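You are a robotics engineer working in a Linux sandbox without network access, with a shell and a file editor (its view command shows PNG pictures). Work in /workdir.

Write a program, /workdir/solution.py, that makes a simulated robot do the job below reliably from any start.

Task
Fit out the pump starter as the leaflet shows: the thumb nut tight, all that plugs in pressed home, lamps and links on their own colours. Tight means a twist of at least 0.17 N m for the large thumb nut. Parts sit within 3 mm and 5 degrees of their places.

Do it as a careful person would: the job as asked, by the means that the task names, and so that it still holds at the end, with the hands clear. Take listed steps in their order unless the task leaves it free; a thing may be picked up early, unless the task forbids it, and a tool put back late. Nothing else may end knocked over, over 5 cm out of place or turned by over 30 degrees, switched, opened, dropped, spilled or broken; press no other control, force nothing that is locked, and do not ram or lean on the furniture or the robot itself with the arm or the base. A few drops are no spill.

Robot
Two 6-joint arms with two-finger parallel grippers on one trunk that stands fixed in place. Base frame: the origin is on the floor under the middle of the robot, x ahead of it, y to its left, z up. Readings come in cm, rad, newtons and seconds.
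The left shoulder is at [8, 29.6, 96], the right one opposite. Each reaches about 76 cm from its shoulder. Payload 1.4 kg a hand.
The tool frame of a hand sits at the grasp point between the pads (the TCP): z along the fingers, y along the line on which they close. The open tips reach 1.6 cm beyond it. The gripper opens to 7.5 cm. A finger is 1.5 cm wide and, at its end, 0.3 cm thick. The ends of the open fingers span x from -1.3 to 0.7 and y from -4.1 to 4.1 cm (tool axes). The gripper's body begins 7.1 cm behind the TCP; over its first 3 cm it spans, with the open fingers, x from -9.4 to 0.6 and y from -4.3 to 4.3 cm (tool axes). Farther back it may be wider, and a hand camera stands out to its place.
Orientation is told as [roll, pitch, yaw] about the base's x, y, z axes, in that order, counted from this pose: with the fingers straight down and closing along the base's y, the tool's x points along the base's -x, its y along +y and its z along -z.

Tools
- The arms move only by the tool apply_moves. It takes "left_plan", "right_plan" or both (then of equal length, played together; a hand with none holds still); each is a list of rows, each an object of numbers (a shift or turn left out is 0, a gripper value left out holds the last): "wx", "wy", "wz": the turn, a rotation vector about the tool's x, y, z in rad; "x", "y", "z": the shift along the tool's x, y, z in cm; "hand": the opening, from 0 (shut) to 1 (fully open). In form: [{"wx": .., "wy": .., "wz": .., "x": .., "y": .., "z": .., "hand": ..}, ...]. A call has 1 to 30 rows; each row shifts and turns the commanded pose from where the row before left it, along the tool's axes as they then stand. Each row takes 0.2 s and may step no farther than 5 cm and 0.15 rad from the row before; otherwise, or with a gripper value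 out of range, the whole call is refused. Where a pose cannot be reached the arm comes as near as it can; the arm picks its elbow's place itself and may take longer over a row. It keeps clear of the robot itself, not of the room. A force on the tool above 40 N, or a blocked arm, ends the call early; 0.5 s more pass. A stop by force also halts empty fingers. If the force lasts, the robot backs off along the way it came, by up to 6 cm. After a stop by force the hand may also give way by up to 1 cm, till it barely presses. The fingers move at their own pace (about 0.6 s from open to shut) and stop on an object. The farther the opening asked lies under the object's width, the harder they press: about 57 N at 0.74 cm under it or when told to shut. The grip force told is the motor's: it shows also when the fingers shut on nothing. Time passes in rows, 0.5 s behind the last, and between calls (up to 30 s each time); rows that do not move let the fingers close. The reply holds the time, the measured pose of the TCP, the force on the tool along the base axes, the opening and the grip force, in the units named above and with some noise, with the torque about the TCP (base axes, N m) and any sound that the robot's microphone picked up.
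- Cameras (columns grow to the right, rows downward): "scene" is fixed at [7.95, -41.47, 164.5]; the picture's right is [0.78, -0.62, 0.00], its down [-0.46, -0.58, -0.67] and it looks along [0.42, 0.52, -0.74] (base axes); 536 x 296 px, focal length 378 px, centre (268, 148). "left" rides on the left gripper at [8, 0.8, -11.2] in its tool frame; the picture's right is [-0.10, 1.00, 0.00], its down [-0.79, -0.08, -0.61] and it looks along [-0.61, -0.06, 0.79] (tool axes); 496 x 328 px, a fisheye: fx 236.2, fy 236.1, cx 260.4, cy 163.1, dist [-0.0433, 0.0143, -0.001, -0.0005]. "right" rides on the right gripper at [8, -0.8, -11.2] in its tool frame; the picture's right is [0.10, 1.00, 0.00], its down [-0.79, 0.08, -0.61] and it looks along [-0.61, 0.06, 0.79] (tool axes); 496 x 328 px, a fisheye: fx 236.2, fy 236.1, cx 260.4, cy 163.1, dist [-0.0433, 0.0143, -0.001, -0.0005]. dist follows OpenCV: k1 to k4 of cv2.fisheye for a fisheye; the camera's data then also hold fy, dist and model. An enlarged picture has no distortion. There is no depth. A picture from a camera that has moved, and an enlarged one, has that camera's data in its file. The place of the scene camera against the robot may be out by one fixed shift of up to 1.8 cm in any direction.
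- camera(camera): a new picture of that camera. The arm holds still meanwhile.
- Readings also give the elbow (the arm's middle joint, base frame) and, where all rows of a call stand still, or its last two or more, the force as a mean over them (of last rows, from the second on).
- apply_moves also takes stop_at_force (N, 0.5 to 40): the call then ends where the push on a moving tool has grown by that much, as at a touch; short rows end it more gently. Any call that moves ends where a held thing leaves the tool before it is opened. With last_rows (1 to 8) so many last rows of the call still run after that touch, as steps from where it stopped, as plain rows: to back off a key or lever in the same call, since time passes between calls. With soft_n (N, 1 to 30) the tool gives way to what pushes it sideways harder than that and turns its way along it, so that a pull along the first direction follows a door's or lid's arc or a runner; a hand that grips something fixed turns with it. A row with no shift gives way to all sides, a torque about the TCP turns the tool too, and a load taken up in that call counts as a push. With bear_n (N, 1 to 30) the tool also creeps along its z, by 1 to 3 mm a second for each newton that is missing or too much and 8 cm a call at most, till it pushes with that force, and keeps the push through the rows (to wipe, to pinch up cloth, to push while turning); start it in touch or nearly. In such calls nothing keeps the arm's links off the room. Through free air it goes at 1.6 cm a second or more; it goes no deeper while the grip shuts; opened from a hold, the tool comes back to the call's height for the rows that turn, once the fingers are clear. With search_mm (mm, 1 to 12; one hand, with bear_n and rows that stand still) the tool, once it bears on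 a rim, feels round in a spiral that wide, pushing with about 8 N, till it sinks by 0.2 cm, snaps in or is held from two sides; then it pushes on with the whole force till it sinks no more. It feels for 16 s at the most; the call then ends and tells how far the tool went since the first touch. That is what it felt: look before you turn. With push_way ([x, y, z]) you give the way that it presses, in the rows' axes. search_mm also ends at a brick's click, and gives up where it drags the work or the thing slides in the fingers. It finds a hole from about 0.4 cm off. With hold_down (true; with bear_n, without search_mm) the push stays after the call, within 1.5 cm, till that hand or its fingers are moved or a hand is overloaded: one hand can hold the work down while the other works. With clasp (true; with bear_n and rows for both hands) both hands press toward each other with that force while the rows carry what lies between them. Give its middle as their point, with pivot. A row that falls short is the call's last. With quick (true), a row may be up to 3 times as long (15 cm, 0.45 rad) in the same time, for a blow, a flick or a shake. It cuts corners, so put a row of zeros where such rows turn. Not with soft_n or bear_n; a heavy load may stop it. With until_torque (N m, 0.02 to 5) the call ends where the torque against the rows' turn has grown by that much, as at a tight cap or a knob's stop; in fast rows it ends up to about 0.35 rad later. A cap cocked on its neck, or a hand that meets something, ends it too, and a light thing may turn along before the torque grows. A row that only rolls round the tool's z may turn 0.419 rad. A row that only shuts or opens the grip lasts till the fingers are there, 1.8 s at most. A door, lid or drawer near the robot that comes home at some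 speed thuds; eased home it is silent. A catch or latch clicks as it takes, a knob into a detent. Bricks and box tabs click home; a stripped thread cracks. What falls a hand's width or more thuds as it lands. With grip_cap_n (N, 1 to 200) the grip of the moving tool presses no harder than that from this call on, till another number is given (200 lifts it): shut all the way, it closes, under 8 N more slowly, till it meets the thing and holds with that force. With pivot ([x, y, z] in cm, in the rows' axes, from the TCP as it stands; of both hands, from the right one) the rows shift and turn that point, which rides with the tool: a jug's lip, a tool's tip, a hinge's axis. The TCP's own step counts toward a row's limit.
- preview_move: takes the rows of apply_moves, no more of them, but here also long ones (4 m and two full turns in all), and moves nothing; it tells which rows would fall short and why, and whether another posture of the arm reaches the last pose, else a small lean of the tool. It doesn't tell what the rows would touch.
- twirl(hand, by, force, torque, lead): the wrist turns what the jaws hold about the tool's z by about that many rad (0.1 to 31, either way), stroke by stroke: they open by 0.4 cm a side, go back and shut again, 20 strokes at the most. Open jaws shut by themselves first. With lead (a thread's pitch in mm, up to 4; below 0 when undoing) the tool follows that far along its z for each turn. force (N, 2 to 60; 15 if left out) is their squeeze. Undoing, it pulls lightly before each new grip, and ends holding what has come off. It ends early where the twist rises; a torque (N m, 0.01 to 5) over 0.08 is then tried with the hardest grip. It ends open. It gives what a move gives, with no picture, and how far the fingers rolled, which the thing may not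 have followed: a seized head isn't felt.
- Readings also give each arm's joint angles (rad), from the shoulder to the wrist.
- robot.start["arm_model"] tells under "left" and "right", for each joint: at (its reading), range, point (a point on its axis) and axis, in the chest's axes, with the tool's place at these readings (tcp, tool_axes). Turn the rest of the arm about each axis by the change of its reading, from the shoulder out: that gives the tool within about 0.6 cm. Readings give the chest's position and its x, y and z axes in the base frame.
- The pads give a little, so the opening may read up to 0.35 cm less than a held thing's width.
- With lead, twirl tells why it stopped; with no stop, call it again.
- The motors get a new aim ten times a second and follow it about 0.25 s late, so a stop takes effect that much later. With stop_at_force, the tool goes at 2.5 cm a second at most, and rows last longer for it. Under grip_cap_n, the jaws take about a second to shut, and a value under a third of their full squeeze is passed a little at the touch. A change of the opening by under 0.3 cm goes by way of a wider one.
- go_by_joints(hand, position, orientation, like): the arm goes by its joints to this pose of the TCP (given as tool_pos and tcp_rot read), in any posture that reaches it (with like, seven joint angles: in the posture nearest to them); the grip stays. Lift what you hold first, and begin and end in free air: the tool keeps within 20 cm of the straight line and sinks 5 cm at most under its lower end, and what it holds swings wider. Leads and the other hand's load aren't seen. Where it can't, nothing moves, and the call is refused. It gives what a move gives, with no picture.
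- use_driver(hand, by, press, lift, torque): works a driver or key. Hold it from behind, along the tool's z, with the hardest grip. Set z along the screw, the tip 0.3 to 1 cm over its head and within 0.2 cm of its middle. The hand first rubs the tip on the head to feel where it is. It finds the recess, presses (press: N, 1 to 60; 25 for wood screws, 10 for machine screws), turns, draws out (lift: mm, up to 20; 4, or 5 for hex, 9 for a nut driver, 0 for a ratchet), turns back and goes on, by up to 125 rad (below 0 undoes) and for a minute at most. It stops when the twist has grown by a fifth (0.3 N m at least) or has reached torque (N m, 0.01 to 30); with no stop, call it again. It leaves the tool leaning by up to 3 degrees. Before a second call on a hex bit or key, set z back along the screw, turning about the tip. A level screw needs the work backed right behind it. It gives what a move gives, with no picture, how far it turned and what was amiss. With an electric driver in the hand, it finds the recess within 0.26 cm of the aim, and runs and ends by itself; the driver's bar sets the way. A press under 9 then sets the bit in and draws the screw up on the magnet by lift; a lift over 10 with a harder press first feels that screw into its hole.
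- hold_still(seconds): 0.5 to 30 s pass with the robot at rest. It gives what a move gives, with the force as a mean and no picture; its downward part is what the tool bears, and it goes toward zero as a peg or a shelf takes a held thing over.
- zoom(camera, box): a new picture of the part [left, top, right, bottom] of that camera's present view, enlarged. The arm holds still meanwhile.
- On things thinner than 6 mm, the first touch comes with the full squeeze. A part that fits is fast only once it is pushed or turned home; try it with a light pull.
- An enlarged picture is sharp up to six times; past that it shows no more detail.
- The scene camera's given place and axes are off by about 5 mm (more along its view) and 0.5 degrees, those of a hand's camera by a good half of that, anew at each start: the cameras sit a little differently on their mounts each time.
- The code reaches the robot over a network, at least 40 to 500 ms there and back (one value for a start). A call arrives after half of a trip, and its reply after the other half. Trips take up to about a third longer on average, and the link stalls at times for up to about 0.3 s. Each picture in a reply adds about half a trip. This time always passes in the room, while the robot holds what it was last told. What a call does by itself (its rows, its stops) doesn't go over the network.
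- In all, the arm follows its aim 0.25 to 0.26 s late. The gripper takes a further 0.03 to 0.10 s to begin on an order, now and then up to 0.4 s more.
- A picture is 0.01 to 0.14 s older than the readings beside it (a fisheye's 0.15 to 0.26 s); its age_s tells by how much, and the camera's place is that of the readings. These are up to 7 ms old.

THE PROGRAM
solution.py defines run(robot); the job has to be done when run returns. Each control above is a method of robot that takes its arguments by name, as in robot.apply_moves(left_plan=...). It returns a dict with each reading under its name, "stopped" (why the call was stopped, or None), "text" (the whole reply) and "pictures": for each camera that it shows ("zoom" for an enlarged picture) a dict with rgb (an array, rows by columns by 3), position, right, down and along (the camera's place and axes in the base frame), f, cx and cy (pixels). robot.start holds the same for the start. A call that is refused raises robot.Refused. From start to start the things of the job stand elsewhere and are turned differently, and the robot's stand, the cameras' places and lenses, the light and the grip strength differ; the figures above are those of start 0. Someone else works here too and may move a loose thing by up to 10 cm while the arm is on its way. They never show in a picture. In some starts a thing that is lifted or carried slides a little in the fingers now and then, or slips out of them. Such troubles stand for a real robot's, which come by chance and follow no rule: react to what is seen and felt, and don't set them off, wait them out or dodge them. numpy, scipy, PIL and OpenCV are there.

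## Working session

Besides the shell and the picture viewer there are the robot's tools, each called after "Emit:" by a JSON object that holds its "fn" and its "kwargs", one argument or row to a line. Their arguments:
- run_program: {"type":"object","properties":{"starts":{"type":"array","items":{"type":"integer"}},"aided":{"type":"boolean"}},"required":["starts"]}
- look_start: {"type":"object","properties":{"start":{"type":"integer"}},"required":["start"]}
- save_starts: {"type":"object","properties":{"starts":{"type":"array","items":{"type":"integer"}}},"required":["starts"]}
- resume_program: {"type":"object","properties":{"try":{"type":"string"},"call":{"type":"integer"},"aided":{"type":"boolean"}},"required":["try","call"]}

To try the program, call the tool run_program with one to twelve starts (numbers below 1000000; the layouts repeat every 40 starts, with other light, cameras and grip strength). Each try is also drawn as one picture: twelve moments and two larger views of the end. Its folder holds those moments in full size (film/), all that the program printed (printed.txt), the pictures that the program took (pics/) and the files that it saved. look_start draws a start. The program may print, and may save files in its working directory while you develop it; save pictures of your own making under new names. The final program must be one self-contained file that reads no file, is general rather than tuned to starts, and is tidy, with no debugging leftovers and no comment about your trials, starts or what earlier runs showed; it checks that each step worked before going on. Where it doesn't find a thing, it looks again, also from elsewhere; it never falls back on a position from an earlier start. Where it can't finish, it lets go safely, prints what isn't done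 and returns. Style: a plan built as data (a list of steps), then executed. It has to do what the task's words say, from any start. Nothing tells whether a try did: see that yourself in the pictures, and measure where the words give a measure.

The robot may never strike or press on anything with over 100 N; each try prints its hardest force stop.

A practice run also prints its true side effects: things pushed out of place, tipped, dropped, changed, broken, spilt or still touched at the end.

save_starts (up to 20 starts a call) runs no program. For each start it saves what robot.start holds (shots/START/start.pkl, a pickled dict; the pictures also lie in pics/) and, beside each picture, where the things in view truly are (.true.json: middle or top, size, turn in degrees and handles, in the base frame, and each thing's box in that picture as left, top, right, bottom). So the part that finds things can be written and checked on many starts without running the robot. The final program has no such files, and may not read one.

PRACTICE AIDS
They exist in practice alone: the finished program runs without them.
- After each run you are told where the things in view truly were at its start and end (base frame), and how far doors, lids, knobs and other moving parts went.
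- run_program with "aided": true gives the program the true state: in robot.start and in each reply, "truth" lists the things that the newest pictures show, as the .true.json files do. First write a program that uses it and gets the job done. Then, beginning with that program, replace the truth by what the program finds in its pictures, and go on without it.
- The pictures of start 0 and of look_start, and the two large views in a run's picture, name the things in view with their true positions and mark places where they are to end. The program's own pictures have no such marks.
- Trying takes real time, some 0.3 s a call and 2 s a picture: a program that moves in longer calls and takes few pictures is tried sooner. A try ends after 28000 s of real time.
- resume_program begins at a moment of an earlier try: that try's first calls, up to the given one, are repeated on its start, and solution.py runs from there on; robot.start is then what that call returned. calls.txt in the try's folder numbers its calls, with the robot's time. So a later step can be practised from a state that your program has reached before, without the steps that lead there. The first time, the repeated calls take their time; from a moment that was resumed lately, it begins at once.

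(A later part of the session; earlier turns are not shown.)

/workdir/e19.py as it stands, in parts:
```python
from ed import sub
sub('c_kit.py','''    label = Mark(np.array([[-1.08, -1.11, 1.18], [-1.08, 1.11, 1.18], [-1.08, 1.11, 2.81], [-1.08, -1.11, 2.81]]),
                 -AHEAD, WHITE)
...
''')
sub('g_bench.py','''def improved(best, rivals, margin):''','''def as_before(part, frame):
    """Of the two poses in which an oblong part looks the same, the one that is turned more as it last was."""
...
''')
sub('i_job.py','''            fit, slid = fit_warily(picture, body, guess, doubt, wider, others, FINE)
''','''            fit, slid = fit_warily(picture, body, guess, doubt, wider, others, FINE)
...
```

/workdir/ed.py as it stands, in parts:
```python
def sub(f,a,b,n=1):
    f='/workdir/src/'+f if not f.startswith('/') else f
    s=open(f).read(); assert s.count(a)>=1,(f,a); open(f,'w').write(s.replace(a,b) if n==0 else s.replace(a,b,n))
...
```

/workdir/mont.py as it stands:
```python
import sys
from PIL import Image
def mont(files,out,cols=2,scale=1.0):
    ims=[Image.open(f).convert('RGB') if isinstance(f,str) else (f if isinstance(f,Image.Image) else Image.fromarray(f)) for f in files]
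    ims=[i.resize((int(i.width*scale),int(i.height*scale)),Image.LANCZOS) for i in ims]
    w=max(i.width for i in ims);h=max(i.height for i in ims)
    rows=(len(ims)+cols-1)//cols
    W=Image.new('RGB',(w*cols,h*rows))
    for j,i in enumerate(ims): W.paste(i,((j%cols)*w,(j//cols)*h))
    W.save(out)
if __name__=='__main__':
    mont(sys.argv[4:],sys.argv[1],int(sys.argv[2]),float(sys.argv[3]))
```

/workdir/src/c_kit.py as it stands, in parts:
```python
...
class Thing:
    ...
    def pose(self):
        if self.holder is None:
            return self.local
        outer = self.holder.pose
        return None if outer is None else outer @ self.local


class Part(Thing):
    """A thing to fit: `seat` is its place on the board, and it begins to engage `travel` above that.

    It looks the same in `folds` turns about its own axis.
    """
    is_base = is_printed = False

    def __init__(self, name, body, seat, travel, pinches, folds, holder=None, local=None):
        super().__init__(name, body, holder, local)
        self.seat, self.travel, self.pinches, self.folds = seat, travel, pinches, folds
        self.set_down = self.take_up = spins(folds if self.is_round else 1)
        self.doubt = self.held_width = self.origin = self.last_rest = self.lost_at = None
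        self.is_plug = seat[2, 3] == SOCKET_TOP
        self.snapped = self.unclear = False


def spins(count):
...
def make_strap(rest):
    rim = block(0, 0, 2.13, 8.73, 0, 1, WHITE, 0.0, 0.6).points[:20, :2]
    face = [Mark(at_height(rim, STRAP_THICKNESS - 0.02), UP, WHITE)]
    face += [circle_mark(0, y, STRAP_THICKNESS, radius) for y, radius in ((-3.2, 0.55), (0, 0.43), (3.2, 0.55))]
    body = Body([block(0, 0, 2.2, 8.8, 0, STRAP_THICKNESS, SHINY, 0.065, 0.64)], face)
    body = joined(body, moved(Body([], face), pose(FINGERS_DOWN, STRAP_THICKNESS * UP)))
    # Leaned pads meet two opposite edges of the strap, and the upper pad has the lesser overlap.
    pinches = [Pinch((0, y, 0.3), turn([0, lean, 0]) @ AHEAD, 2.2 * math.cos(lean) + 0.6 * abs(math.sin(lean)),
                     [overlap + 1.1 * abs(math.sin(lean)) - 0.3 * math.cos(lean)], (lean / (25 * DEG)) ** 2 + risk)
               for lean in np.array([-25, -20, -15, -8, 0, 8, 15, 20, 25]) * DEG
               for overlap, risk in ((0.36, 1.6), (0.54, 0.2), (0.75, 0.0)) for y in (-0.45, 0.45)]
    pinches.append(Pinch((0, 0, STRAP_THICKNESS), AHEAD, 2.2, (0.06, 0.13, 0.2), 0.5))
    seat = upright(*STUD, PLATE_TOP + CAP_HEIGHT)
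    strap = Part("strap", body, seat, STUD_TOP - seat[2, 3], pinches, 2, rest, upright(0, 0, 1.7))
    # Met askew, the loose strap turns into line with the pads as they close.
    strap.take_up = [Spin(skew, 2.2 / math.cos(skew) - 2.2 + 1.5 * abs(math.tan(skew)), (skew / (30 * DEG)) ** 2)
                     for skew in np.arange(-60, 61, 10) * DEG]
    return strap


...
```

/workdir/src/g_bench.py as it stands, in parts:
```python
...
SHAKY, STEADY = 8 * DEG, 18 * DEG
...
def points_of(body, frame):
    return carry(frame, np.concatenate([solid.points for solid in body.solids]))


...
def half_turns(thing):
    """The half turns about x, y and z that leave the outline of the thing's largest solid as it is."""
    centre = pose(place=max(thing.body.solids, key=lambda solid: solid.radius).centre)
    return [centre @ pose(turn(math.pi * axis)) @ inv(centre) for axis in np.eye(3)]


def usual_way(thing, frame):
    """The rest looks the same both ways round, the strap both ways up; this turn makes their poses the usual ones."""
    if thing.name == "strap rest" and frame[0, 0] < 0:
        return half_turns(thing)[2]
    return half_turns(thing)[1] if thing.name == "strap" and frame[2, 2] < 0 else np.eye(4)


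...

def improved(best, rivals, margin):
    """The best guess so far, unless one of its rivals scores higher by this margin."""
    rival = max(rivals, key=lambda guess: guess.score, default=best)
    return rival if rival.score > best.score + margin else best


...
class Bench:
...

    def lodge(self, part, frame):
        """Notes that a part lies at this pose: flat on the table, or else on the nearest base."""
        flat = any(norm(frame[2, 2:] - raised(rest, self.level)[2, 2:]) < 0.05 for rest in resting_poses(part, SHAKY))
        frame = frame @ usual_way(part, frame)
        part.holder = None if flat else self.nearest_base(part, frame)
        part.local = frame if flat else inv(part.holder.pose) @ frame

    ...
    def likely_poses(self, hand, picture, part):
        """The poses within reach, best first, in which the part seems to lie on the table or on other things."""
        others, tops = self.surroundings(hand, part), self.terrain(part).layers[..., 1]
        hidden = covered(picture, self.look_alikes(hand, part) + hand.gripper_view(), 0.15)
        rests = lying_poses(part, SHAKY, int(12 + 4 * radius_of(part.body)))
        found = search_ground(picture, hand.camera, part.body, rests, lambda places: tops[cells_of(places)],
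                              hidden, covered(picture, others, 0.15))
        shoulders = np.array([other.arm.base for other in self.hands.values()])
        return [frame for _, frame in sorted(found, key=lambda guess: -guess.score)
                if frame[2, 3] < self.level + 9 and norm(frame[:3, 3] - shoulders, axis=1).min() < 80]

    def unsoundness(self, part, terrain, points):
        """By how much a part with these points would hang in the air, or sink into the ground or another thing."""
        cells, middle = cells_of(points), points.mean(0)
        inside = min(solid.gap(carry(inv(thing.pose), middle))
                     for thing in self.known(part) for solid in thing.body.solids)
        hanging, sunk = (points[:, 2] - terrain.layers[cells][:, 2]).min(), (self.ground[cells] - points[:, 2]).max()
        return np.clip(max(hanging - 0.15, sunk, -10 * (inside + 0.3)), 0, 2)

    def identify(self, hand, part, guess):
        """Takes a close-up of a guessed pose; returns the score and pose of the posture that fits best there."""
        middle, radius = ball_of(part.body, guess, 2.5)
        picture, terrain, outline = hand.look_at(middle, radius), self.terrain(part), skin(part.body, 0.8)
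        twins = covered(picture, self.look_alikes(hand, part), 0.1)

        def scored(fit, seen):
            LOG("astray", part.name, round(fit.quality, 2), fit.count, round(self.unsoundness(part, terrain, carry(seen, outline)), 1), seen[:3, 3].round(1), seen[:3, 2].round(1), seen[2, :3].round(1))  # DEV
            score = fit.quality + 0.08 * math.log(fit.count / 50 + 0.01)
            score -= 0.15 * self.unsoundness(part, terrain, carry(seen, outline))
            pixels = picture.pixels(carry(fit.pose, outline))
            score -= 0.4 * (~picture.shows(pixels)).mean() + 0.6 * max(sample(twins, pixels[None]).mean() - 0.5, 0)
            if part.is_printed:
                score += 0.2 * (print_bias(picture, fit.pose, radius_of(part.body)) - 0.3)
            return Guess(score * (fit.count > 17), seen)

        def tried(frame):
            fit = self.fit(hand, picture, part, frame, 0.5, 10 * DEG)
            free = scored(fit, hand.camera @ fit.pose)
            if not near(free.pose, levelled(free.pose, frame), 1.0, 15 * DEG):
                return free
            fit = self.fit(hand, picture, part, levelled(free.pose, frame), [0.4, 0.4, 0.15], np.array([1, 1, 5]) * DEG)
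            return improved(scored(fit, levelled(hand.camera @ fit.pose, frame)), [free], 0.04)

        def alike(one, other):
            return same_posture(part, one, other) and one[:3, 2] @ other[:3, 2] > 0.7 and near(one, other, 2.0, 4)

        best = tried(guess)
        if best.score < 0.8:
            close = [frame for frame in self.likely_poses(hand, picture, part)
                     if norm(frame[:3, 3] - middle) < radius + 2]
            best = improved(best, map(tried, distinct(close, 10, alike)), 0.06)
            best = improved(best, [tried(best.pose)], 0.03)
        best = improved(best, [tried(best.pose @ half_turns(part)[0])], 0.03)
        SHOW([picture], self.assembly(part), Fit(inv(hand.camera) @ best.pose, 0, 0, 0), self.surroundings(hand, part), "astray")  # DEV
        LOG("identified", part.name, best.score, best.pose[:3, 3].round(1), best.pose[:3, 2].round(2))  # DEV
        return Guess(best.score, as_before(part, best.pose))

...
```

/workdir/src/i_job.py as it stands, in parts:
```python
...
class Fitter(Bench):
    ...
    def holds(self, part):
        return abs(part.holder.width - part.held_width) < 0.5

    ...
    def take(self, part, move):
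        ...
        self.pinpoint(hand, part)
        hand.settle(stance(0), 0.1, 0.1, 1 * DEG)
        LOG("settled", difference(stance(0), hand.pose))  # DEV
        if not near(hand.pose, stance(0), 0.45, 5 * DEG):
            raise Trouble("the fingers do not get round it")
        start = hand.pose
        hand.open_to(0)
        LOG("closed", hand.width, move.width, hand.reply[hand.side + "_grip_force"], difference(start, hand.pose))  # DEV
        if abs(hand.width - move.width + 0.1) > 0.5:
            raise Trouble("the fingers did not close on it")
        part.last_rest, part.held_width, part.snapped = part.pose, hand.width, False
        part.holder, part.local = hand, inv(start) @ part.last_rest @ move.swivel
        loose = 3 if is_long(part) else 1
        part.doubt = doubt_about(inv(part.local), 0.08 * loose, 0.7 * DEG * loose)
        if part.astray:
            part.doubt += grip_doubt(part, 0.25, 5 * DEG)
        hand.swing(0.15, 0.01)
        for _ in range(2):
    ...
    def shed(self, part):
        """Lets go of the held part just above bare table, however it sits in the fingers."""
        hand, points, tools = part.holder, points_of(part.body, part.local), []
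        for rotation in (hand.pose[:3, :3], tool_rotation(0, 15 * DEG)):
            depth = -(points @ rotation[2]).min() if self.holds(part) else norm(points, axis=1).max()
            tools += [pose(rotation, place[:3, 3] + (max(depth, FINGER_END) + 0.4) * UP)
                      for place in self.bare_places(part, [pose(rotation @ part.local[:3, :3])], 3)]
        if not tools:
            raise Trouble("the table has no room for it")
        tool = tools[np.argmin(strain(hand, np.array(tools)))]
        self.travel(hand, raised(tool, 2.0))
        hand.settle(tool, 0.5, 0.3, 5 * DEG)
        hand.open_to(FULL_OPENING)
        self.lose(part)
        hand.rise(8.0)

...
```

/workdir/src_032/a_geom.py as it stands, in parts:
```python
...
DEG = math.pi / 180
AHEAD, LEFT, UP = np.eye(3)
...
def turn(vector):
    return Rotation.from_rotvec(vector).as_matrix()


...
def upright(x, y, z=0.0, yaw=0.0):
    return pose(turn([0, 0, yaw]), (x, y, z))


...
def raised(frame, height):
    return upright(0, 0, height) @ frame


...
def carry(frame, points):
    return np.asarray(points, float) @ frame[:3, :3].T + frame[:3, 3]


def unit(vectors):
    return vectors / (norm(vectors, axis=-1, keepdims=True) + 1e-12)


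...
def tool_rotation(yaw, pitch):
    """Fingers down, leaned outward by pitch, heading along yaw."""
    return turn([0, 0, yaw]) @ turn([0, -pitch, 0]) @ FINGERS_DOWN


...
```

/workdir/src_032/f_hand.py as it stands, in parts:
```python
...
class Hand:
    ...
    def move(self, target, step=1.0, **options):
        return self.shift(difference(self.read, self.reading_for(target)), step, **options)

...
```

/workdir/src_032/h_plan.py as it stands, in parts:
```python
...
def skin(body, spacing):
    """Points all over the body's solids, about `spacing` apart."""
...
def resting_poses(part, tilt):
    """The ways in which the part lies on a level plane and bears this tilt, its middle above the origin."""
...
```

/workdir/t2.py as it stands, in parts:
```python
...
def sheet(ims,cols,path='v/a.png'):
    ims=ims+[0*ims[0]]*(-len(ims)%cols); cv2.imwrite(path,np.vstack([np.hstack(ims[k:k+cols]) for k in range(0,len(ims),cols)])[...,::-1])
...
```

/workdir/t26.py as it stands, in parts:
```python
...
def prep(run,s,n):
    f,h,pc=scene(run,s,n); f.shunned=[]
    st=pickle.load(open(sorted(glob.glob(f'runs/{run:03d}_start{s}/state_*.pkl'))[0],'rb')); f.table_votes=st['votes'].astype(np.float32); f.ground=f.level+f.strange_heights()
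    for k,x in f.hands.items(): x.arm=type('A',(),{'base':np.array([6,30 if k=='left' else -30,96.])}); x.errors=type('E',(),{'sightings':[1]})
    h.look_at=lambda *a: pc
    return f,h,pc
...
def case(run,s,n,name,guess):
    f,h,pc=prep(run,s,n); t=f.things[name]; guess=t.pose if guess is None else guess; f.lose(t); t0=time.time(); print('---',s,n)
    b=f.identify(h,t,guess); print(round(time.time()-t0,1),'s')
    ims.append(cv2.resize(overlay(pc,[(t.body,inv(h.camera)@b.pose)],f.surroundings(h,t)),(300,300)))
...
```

View /workdir/v/a.png

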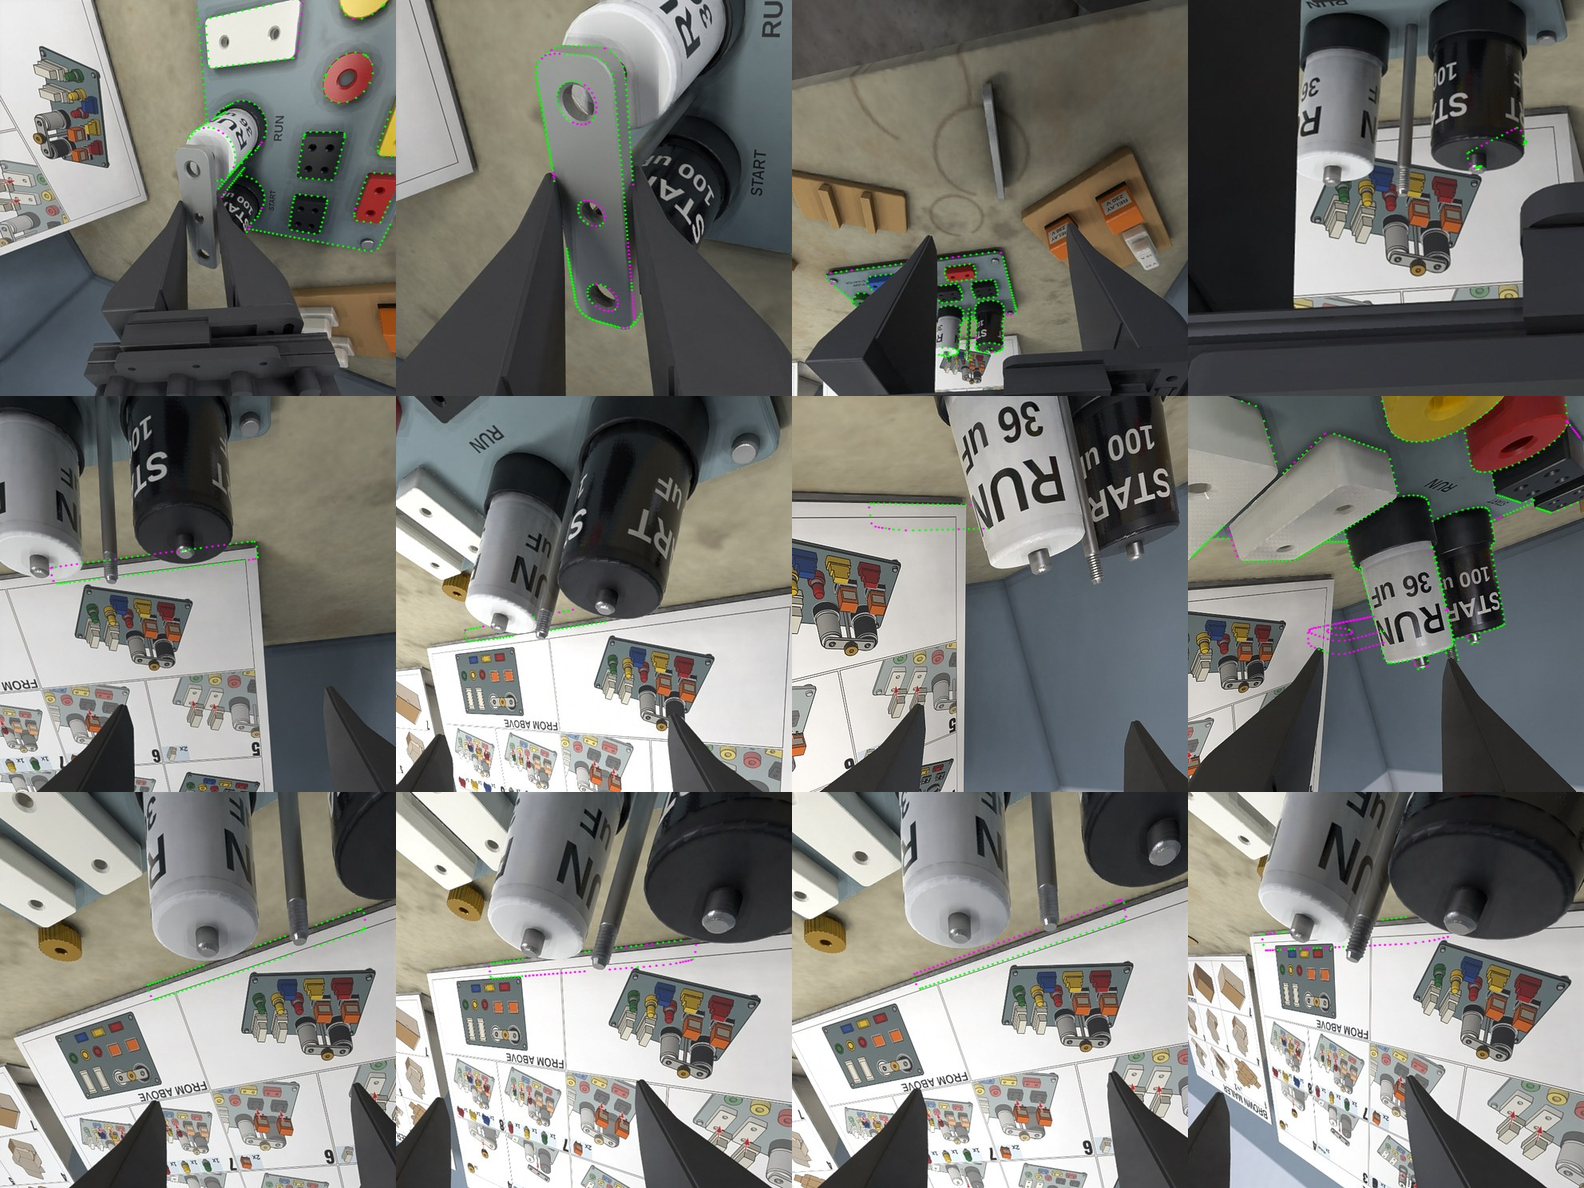

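```bash
cd /workdir && cat t2.py | head -30; cat V.py | head -40; sed -n 296,351p src/d_vision.py; grep -n "def grasps_of" -B32 -A30 src/h_plan.py
```

```text
from rl import *
import re
def cases(run,starts,pat):
    for s in starts:
        for l in open(f'runs/{run:03d}_start{s}/lines.txt'):
            m=re.match(r'\[(\d+) \d+s\] '+pat,l)
            if m: yield s,int(m[1]),l
def pic_at(run,s,n,h):
    z,log=zooms(run,s); d=dict(log[n][2]['pictures']['zoom']); d['rgb']=np.ascontiguousarray(cv2.imread(z[n])[...,::-1]); return Picture(d,h.gain)
def crop(pc,im,T,body,size=220,m=1.0):
    px=pc.pixels(carry(T,np.concatenate([s.points for s in body.solids]))); c=(px.min(0)+px.max(0))/2; r=np.ptp(px,axis=0).max()/2*1.25*m
    return cv2.warpAffine(im,np.array([[size/2/r,0,size/2-c[0]*size/2/r],[0,size/2/r,size/2-c[1]*size/2/r]]),(size,size),flags=cv2.INTER_CUBIC)
def sheet(ims,cols,path='v/a.png'):
    ims=ims+[0*ims[0]]*(-len(ims)%cols); cv2.imwrite(path,np.vstack([np.hstack(ims[k:k+cols]) for k in range(0,len(ims),cols)])[...,::-1])
if __name__=='__main__':
  ims=[]
  for name in ('start','run'):
    for s,n,l in cases(20,(40,41,42,43,45,46,48),f'confirm {name} cap'):
        f=state(20,s,n); h=f.hands['left']; p=f.things[name+' capacitor']; pc=pic_at(20,s,n,h); T=inv(h.camera)@p.pose
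        ims.append(crop(pc,overlay(pc,[(p.body,T)],f.surroundings(h,p)) if s in(45,43) else pc.rgb,T,p.body,300)); print(s,l.strip()[:90])
  sheet(ims,4)

class HS:
    def __init__(s,d): s.__dict__.update(d); s.camera=s.pose@s.mount
    gripper_view=Hand.gripper_view
_cache={}
def scene(run,s,n):
    """(fitter-like, hand, picture) as they stood after picture n was used"""
    if (run,s) not in _cache: _cache[run,s]=(pickle.load(open(f'runs/{run:03d}_start{s}/snaps.pkl','rb')),*zooms(run,s))
    S,z,log=_cache[run,s]; k=n
import glob as _g
for _f in sorted(_g.glob('/workdir/src/[a-y]_*.py')): exec(compile(open(_f).read(),_f,'exec'))
exec(open('/workdir/devpre.py').read()); ECHO=True
from dv import *

def radius_of(body):
    return max(norm(solid.points[:, :2], axis=1).max() for solid in body.solids)


def polar_places(closest, farthest, step):
    """Frames spread over a ring about the origin, each with its x pointing outward."""
    ranges = np.arange(closest, farthest, step)
    turns = [np.arange(-math.pi, math.pi, step / r) for r in ranges]
    ranges, turns = np.repeat(ranges, [len(t) for t in turns]), np.concatenate(turns)
    frames = np.tile(np.eye(4), (len(turns), 1, 1))
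    frames[:, :3, :3] = turn(turns[:, None] * UP)
    frames[:, :3, 3] = ranges[:, None] * frames[:, :3, 0]
    return frames


Guess = namedtuple("Guess", "score pose")


def search_ground(picture, camera, body, rests, heights, hidden, known):
    """The poses on the ground at which the body's coloured outline matches the picture, with their scores.

    `heights` gives the ground's height at places.  `hidden` maps the pixels that tell nothing, `known` those
    that show other things.
    """
    radius, cam_room = radius_of(body), inv(camera)
    step, inset = 0.35 + radius / 20, 0.3 + radius / 35
    clear = cv2.copyMakeBorder(1 - hidden[1:-1, 1:-1], 1, 1, 1, 1, cv2.BORDER_CONSTANT, value=0)
    tinted = sum(picture.material(colour) for colour in colours_of(body))
    tinted = cv2.dilate(tinted * clear, np.ones((5, 5))) * clear
    floor = np.maximum(picture.material(TABLE, 1.0), known)
    middle = carry(rests[0], np.mean([solid.centre for solid in body.solids], 0))
    found = []
    for closest, farthest in ((1, 14), (14, 25), (25, 40), (40, 60), (60, 80)):
        frames = upright(*camera[:2, 3]) @ polar_places(closest, farthest, step)
        frames[:, 2, 3] = heights(frames[:, :3, 3])
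        eye = np.array([-(closest + farthest) / 2, 0, camera[2, 3] - np.median(frames[:, 2, 3])])
        frames = frames[sample(tinted, pixels_of(picture, cam_room @ frames, [middle * UP]))[:, 0] > 0.4]
        blur = round(0.4 * step * picture.f / norm(eye), 1)
        for rest in rests if len(frames) else ():
            edges = body_edges(body, carry(inv(rest), eye), (0.25 + radius / 6) / norm(eye))
            chosen = np.flatnonzero(edges.colours >= 0)
            if not len(chosen):
                continue
            points, outward, shades, _ = (field[chosen[::len(chosen) // 60 + 1]] for field in edges)
            points, outward = carry(rest, points), outward @ rest[:3, :3].T
            inner, outer = (pixels_of(picture, cam_room @ frames, points + side * outward) for side in (-inset, inset))
            contrast = colour_along(picture, inner, shades, blur)
            contrast -= colour_along(picture, outer, shades, blur) * sample(clear, outer)
            lowest = np.argsort(points[:, 2] + 0.3 * points[:, 0])[:len(points) // 4 + 1]
            before_foot = points[lowest] + (inset + 0.6) * outward[lowest]
            apron = sample(floor, pixels_of(picture, cam_room @ frames, before_foot))
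            scores = (contrast * sample(clear, inner)).mean(1) + 0.3 * apron.mean(1)
            found += [Guess(scores[k], frames[k] @ rest) for k in np.argsort(-scores)[:25] if scores[k] > 0.5]
    return found

49-                flat = (points[:, None, :2] + ring_of(0, 0, solid.bevel + 0.3 * slim, 8)).reshape(-1, 2)
50-                outline = cv2.convexHull(((flat - GRID_ORIGIN)[:, ::-1] * 16 / CELL).astype(np.int32))
51-                patch = cv2.fillConvexPoly(np.zeros(GRID_SHAPE, np.uint8), outline, 1, shift=4)
52-                heights[patch > 0] = np.maximum(heights[patch > 0], points[:, 2].max() + solid.bevel)
53-        self.layers = np.dstack([cv2.dilate(heights, disc(radius)) for radius in self.RADII])
54-
55-    def clearance(self, tools, widths, probes=PROBES):
56-        """For each tool pose, how far the probes stay from everything; below zero where they cut in."""
57-        gaps, widths = [], np.broadcast_to(widths, len(tools))
58-        for first in range(0, len(tools), 500):
59-            points = probe_places(tools[first:first + 500], widths[first:first + 500], probes)
60-            above = points[..., 2:] - self.layers[cells_of(points)]
61-            aside = np.hypot(np.maximum(above[..., 1:], 0), np.float32(self.RADII[1:]) - CELL / 2)
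62-            aside[above[..., 1:] >= above[..., :-1]] = np.inf
63-            gaps.append((np.minimum(above[..., 0], aside.min(-1)) - probes[:, 5]).min(1))
64-        return np.concatenate(gaps)
65-
66-
67-Grasps = namedtuple("Grasps", "tools widths costs")
68-
69-
70-def spare_pinches(part):
71-    """Ways to hold a part that lies awkwardly: across any of its larger solids, in the middle or toward an end."""
72-    for solid, across in itertools.product(part.body.solids, [1] if part.is_round else [0, 1]):
73-        size = np.ptp(solid.points, axis=0) + 2 * solid.bevel
74-        along = 2 if part.is_round or size[2] > size[1 - across] else 1 - across
75-        for share in (-0.35, 0, 0.35) if 1 < size[across] < 5.5 else ():
76-            centre = solid.centre + share * size * np.eye(3)[along]
77-            yield Pinch(centre, np.eye(3)[across], size[across], (0.2, 0.55), 2 + 3 * abs(share))
78-
79-
80-@functools.cache
81:def grasps_of(part, spare=False):
82-    """All tool poses in the part's frame at which only the pads touch it."""
83-    found = []
84-    for pinch in [*part.pinches, *spare_pinches(part)] if spare else part.pinches:
85-        for axis in [pinch.axis] if part.is_round else [pinch.axis, -pinch.axis]:
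86-            down = unit(axis * axis[2] - UP)
87-            for angle in np.arange(-180, 180, 5) * DEG:
88-                rotation = np.c_[np.cross(axis, down), axis, down] @ turn([0, angle, 0])
89-                found += [(pose(rotation, pinch.centre - rotation[:, 2] * (FINGER_END - depth)), pinch.width,
90-                           pinch.cost + 0.6 * (max(pinch.depths) - depth)) for depth in pinch.depths]
91-    tools, widths, costs = map(np.array, zip(*found))
92-    free = np.ones((3, len(tools)), bool)
93-    for row, sink in zip(free, (0, 0.12, 0.3)):
94-        for chunk in np.array_split(np.arange(len(tools)), len(tools) // 50):
95-            points = probe_places(raised(tools[chunk], -sink), widths[chunk] + 0.1 + sink)
96-            gaps = np.min([solid.gap(points) for solid in part.body.solids], 0)
97-            row[chunk] = (gaps > 0.3 * PROBES[:, 5] - 0.03).all(1)
98-    usable = free[0] & free[1]
99-    return Grasps(tools[usable], widths[usable], (costs + 0.5 * ~free[2])[usable])
100-
101-
102-def present_grasp(part):
103-    return Grasps(inv(part.local)[None], np.array([part.holder.width]), np.zeros(1))
104-
105-
106-def same_posture(part, one, other):
107-    """Tells whether the part has the same side up at both poses."""
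108-    return abs(one[2, 2] - other[2, 2]) < 0.3 if part.is_round else one[2, :3] @ other[2, :3] > 0.9
109-
110-
111-def is_square(part, frame):
```

```bash
cd /workdir && W=150 ./L 38 345 'astray' | awk -F'[][]' '$2==670' | head -40; cd runs/038_start345; python ../../mont.py ../../v/a.png 4 0.8 fit_0376_astray.jpg fit_0378_astray.jpg fit_0525_astray.jpg fit_0527_astray.jpg fit_0668_astray.jpg fit_0670_astray.jpg fit_0695_astray.jpg fit_0708_astray.jpg
```

```text
[670] astray strap .6 78 1.3 [40.8 22.8 73.9] [-.2 -. -1.] [. .2 -1.]
[670] astray strap .54 67 .0 [40.7 22.7 74.4] [-. . -1.] [-. . -1.]
[670] astray strap .59 73 .9 [40.5 22.7 74.] [-.2 -. -1.] [-. -.2 -1.]
[670] astray strap .56 63 .0 [40. 22.7 74.4] [. -. -1.] [-. . -1.]
[670] astray strap .56 74 .0 [41. 21.2 73.8] [-. . 1.] [. . 1.]
[670] astray strap .57 75 .0 [40.9 21.2 73.8] [. . 1.] [. . 1.]
[670] astray strap .56 75 .0 [41. 21.2 73.8] [-. . 1.] [. . 1.]
[670] astray strap .56 75 .0 [40.9 21.2 73.8] [. . 1.] [. . 1.]
[670] astray strap .5 65 .1 [40.9 21.2 74.4] [. -. -1.] [. -. -1.]
[670] astray strap .53 71 .0 [40.9 21.2 74.4] [-. -. -1.] [. . -1.]
```

View /workdir/v/a.png

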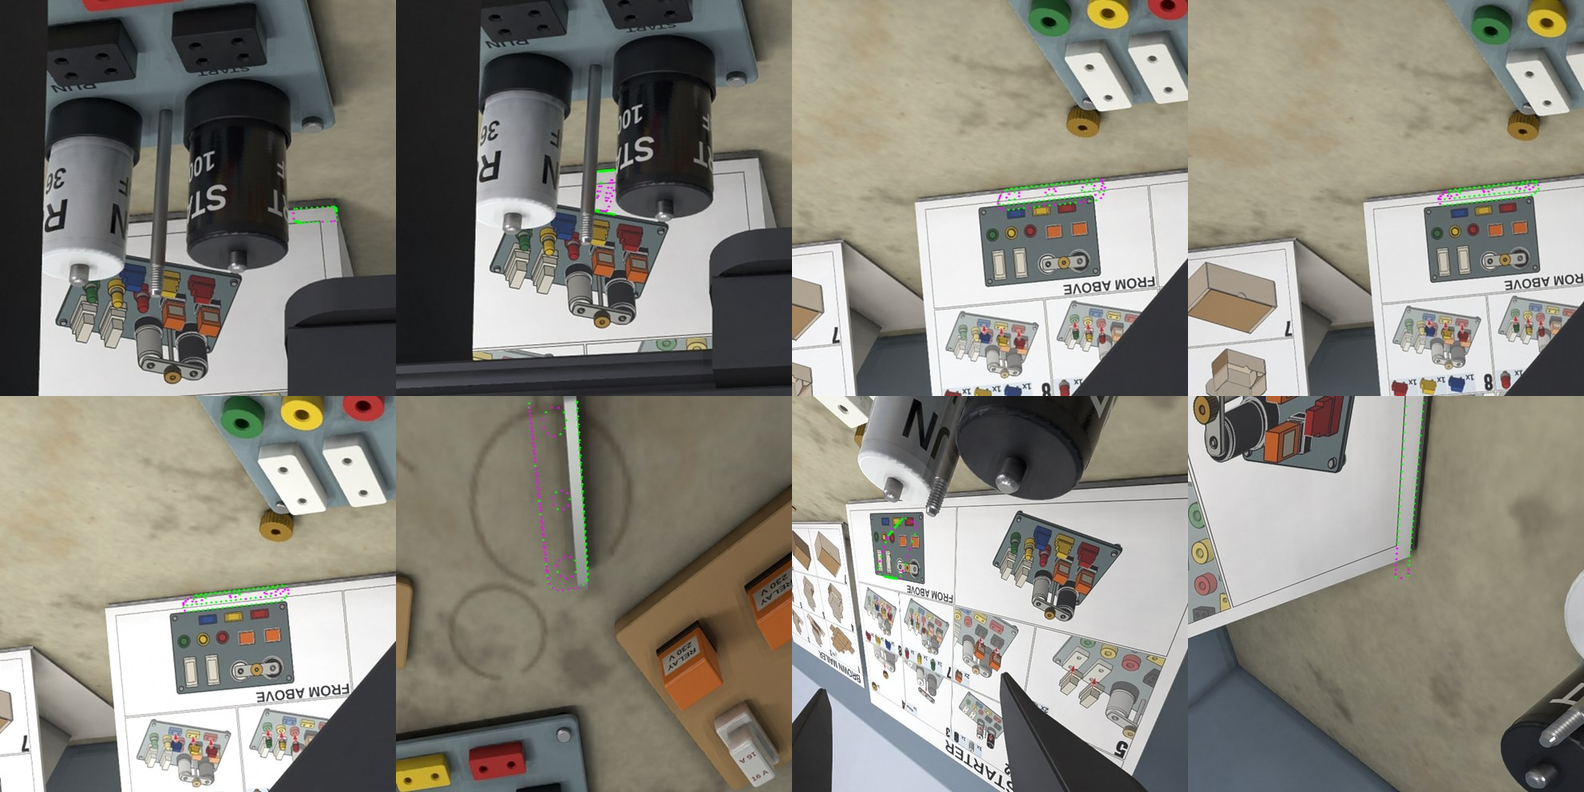

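```bash
cd /workdir && cp -r src src_038 && cat > e20.py <<'EOF'
from ed import sub
sub('c_kit.py','''        self.snapped = self.unclear = False
''','''        self.snapped = self.unclear = False
        self.empty_grips = []
''')
sub('c_kit.py','''    is_base = is_printed = False
''','''    is_base = is_printed = is_thin = False
''')
sub('c_kit.py','''    # Met askew, the loose strap''','''    strap.is_thin = True
    # Met askew, the loose strap''')
sub('g_bench.py','''return half_turns(thing)[1] if thing.name == "strap" and''','''return half_turns(thing)[1] if thing.name == "strap" and''')
sub('g_bench.py','''    def lodge(self, part, frame):
        """Notes that a part lies at this pose: flat on the table, or else on the nearest base."""
        flat = any(norm(frame[2, 2:] - raised(rest, self.level)[2, 2:]) < 0.05 for rest in resting_poses(part, SHAKY))
        frame = frame @ usual_way(part, frame)
''','''    def is_on_table(self, part, frame):
        return any(norm(frame[2, 2:] - raised(rest, self.level)[2, 2:]) < 0.05 for rest in resting_poses(part, SHAKY))

    def distance(self, frame):
        """How far a pose is from the nearer shoulder."""
        return min(norm(frame[:3, 3] - hand.arm.base) for hand in self.hands.values())

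    def lodge(self, part, frame):
        """Notes that a part lies at this pose: squarely on the table, or else on the nearest base."""
        flat, frame = self.is_on_table(part, frame), frame @ usual_way(part, frame)
''')
sub('g_bench.py','''        shoulders = np.array([other.arm.base for other in self.hands.values()])
        return [frame for _, frame in sorted(found, key=lambda guess: -guess.score)
                if frame[2, 3] < self.level + 9 and norm(frame[:3, 3] - shoulders, axis=1).min() < 80]
''','''        return [frame for _, frame in sorted(found, key=lambda guess: -guess.score)
                if frame[2, 3] < self.level + 9 and self.distance(frame) < (75 if part.is_thin else 80)]
''')
sub('g_bench.py','''    def identify(self, hand, part, guess):''','''    def suspicion(self, hand, part, frame):
        """How much speaks against a sighting: out of reach, where fingers found nothing, or a mere pair of lines."""
        facing = abs(unit((frame - hand.camera)[:3, 3]) @ frame[:3, 2])
        edge_on = max(0.3 - facing, 0) if part.is_thin and not self.is_on_table(part, frame) else 0
        refuted = sum(norm((frame - missed)[:3, 3]) < 5 for missed in part.empty_grips)
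        return 0.06 * max(self.distance(frame) - 72, 0) + min(0.1 * refuted, 0.3) + 1.6 * edge_on

    def identify(self, hand, part, guess):''')
sub('g_bench.py','''            score -= 0.15 * self.unsoundness(part, terrain, carry(seen, outline))
''','''            score -= 0.15 * self.unsoundness(part, terrain, carry(seen, outline)) + self.suspicion(hand, part, seen)
''')
sub('g_bench.py','''            best = improved(best, [tried(best.pose)], 0.03)
''','''            best = improved(best, [tried(best.pose)], 0.03)
        if best.score < 0.8 and part.is_thin:
            best = improved(best, map(tried, on_edge_near(part, best.pose, self.level)), 0.1)
''')
sub('g_bench.py','''def improved(best, rivals, margin):''','''def on_edge_near(part, frame, level):
    """The poses of a thin part that stands on its long edge, side by side along this pose."""
    heading = math.atan2(-frame[0, 1], frame[1, 1])
    rest = upright(*frame[:2, 3], level, heading) @ pose(turn(90 * DEG * LEFT), (0, 0, np.ptp(skin(part.body, 1)[:, 0]) / 2))
    return [rest @ upright(0, 0, aside) for aside in (-1.3, -0.3, 0.7)]


def improved(best, rivals, margin):''')
sub('i_job.py','''        if abs(hand.width - move.width + 0.1) > 0.5:
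''','''        if hand.width < 0.25:
            part.empty_grips.append(part.pose)
        if abs(hand.width - move.width + 0.1) > 0.5:
''')
sub('i_job.py','''        """Lets go of the held part just above bare table, however it sits in the fingers."""
        hand, points, tools = part.holder, points_of(part.body, part.local), []
        for rotation in (hand.pose[:3, :3], tool_rotation(0, 15 * DEG)):
''','''        """Lets go of the held part just above bare table; a thin one that has turned on edge, at a lean."""
        hand, points, tools = part.holder, points_of(part.body, part.local), []
        rotations = [hand.pose[:3, :3], tool_rotation(0, 15 * DEG)]
        if part.is_thin and not self.holds(part):
            rotations = [rotations[1] @ turn(lean * DEG * AHEAD) for lean in (-32, 32)]
        for rotation in rotations:
''')
EOF
python e20.py; grep -n "def skin" -A8 src/*.py; grep -n "def resting_poses" -B2 -A28 src/*.py; cat > t41.py <<'EOF'
from t26 import *
import t26
_L=V.LOG
def LOG(*a):
    if a[0]!='astray' or len(sys.argv)>1: _L(*a)
V.LOG=LOG
import re
def P(x,y,z,n):
    n=unit(np.array(n,float)); yv=unit(np.cross(n,[1,0,0.01])) if abs(n[1])<.7 else unit(np.cross(n,UP)); return pose(np.c_[np.cross(yv,n),yv,n],(x,y,z))
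for n in (670,376,380,390,423,525,527,695,708):
    f,h,pc=prep(38,345,n); t=f.things['strap']
    g={670:upright(40.9,21.2,73.8,-1.6+.0),376:P(79.5,20.1,74.1,[.36,0,.93]),380:P(64.1,18.8,81.3,[.36,.38,.85]),390:P(67.7,11.4,80.8,[.5,.03,.87]),423:P(68,11.8,81.2,[.55,.02,.84]),525:P(79.4,-8,75.1,[.96,-.02,.3]),527:P(79.7,-8.3,75.2,[-.83,-.04,-.55]),695:P(68.1,10.3,83.8,[-.85,-.53,.03]),708:P(78.6,17,74.7,[.75,.03,.66])}[n]
    case(38,345,n,'strap',g)
sheet(ims,5)
EOF
OMP_NUM_THREADS=1 timeout 500 python t41.py 2>&1 | cut -c1-150 | tail -40
```

```text
src/h_plan.py:3:def skin(body, spacing):
src/h_plan.py-4-    """Points all over the body's solids, about `spacing` apart."""
src/h_plan.py-5-    found = []
src/h_plan.py-6-    for solid in body.solids:
src/h_plan.py-7-        for corners in solid.points[ConvexHull(solid.points).simplices]:
src/h_plan.py-8-            count = math.ceil(norm(corners - np.roll(corners, 1, 0), axis=1).max() / spacing * 2)
src/h_plan.py-9-            low, high = np.triu_indices(count + 1)
src/h_plan.py-10-            found.append(np.c_[low, high - low, count - high] / count @ corners)
src/h_plan.py-11-    points = np.concatenate(found)
src/h_plan.py-116-
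src/h_plan.py-117-@functools.cache
src/h_plan.py:118:def resting_poses(part, tilt):
src/h_plan.py-119-    """The ways in which the part lies on a level plane and bears this tilt, its middle above the origin."""
src/h_plan.py-120-    points = np.concatenate([(solid.points[:, None] + solid.bevel * np.r_[np.eye(3), -np.eye(3)]).reshape(-1, 3)
src/h_plan.py-121-                             for solid in part.body.solids])
src/h_plan.py-122-    sizes = [ConvexHull(solid.points).volume for solid in part.body.solids]
src/h_plan.py-123-    middle = np.average([solid.centre for solid in part.body.solids], 0, sizes)
src/h_plan.py-124-    planes, found = ConvexHull(points).equations, []
src/h_plan.py-125-    for plane in sorted(planes, key=lambda plane: -(plane[:3] @ middle + plane[3])):
src/h_plan.py-126-        normal, height = plane[:3], -(plane[:3] @ middle + plane[3])
src/h_plan.py-127-        rotation = Rotation.align_vectors([-UP], [normal])[0].as_matrix()
src/h_plan.py-128-        if any(same_posture(part, rotation, other) for other in found):
src/h_plan.py-129-            continue
src/h_plan.py-130-        lying = (points - middle) @ rotation.T
src/h_plan.py-131-        tipped = turn(ring_of(0, 0, tilt, 12) @ np.eye(2, 3))[:, 2] @ lying.T
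src/h_plan.py-132-        if (-tipped.min(1) > height - 0.01).all():
src/h_plan.py-133-            found.append(pose(rotation, height * UP - rotation @ middle))
src/h_plan.py-134-    return found
src/h_plan.py-135-
src/h_plan.py-136-
src/h_plan.py-137-def lying_poses(part, tilt, headings):
src/h_plan.py-138-    """The resting poses, turned to so many headings where that makes a difference."""
src/h_plan.py-139-    return [spin @ rest for rest in resting_poses(part, tilt)
src/h_plan.py-140-            for spin in yaws(1 if part.is_round and abs(rest[2, 2]) > 0.99 else headings)]
src/h_plan.py-141-
src/h_plan.py-142-
src/h_plan.py-143-def strain(hand, tools, margin=0.0):
src/h_plan.py-144-    """How awkward each true tool pose is for the arm; inf beyond its reach, less a margin from 0 to 1."""
src/h_plan.py-145-    reach, spare = hand.arm.slack(hand.errors.reads(tools, 2))
src/h_plan.py-146-    cost = 6 * np.exp(-np.maximum(reach, 0) / 1.3) + 5 * np.maximum(1.4 - reach, 0)
--- 345 670
identified strap 0.585 [40.9 21.2 73.8] [0. 0. 1.]
2.0 s
--- 345 376
identified strap -0.0 [75.6 14.6 74.4] [ 0.  0. -1.]
2.1 s
--- 345 380
identified strap 0.44 [64.5 19.7 82. ] [ 0.56  0.8  -0.2 ]
2.9 s
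--- 345 390
identified strap 0.733 [66.1 15.4 81.5] [ 0.82  0.44 -0.36]
3.9 s
--- 345 423
identified strap 0.612 [68.1 12.4 81.2] [0.5  0.02 0.87]
4.5 s
--- 345 525
identified strap 0.378 [79.4 -8.1 75.1] [0.95 0.03 0.3 ]
1.3 s
--- 345 527
identified strap 0.322 [79.7 -8.6 75.2] [-0.83  0.01 -0.55]
1.4 s
--- 345 695
identified strap 0.627 [65.9 18.2 81.6] [0. 0. 1.]
4.4 s
--- 345 708
identified strap 0.027 [78.5 16.8 74.8] [0.8  0.03 0.6 ]
1.4 s
```

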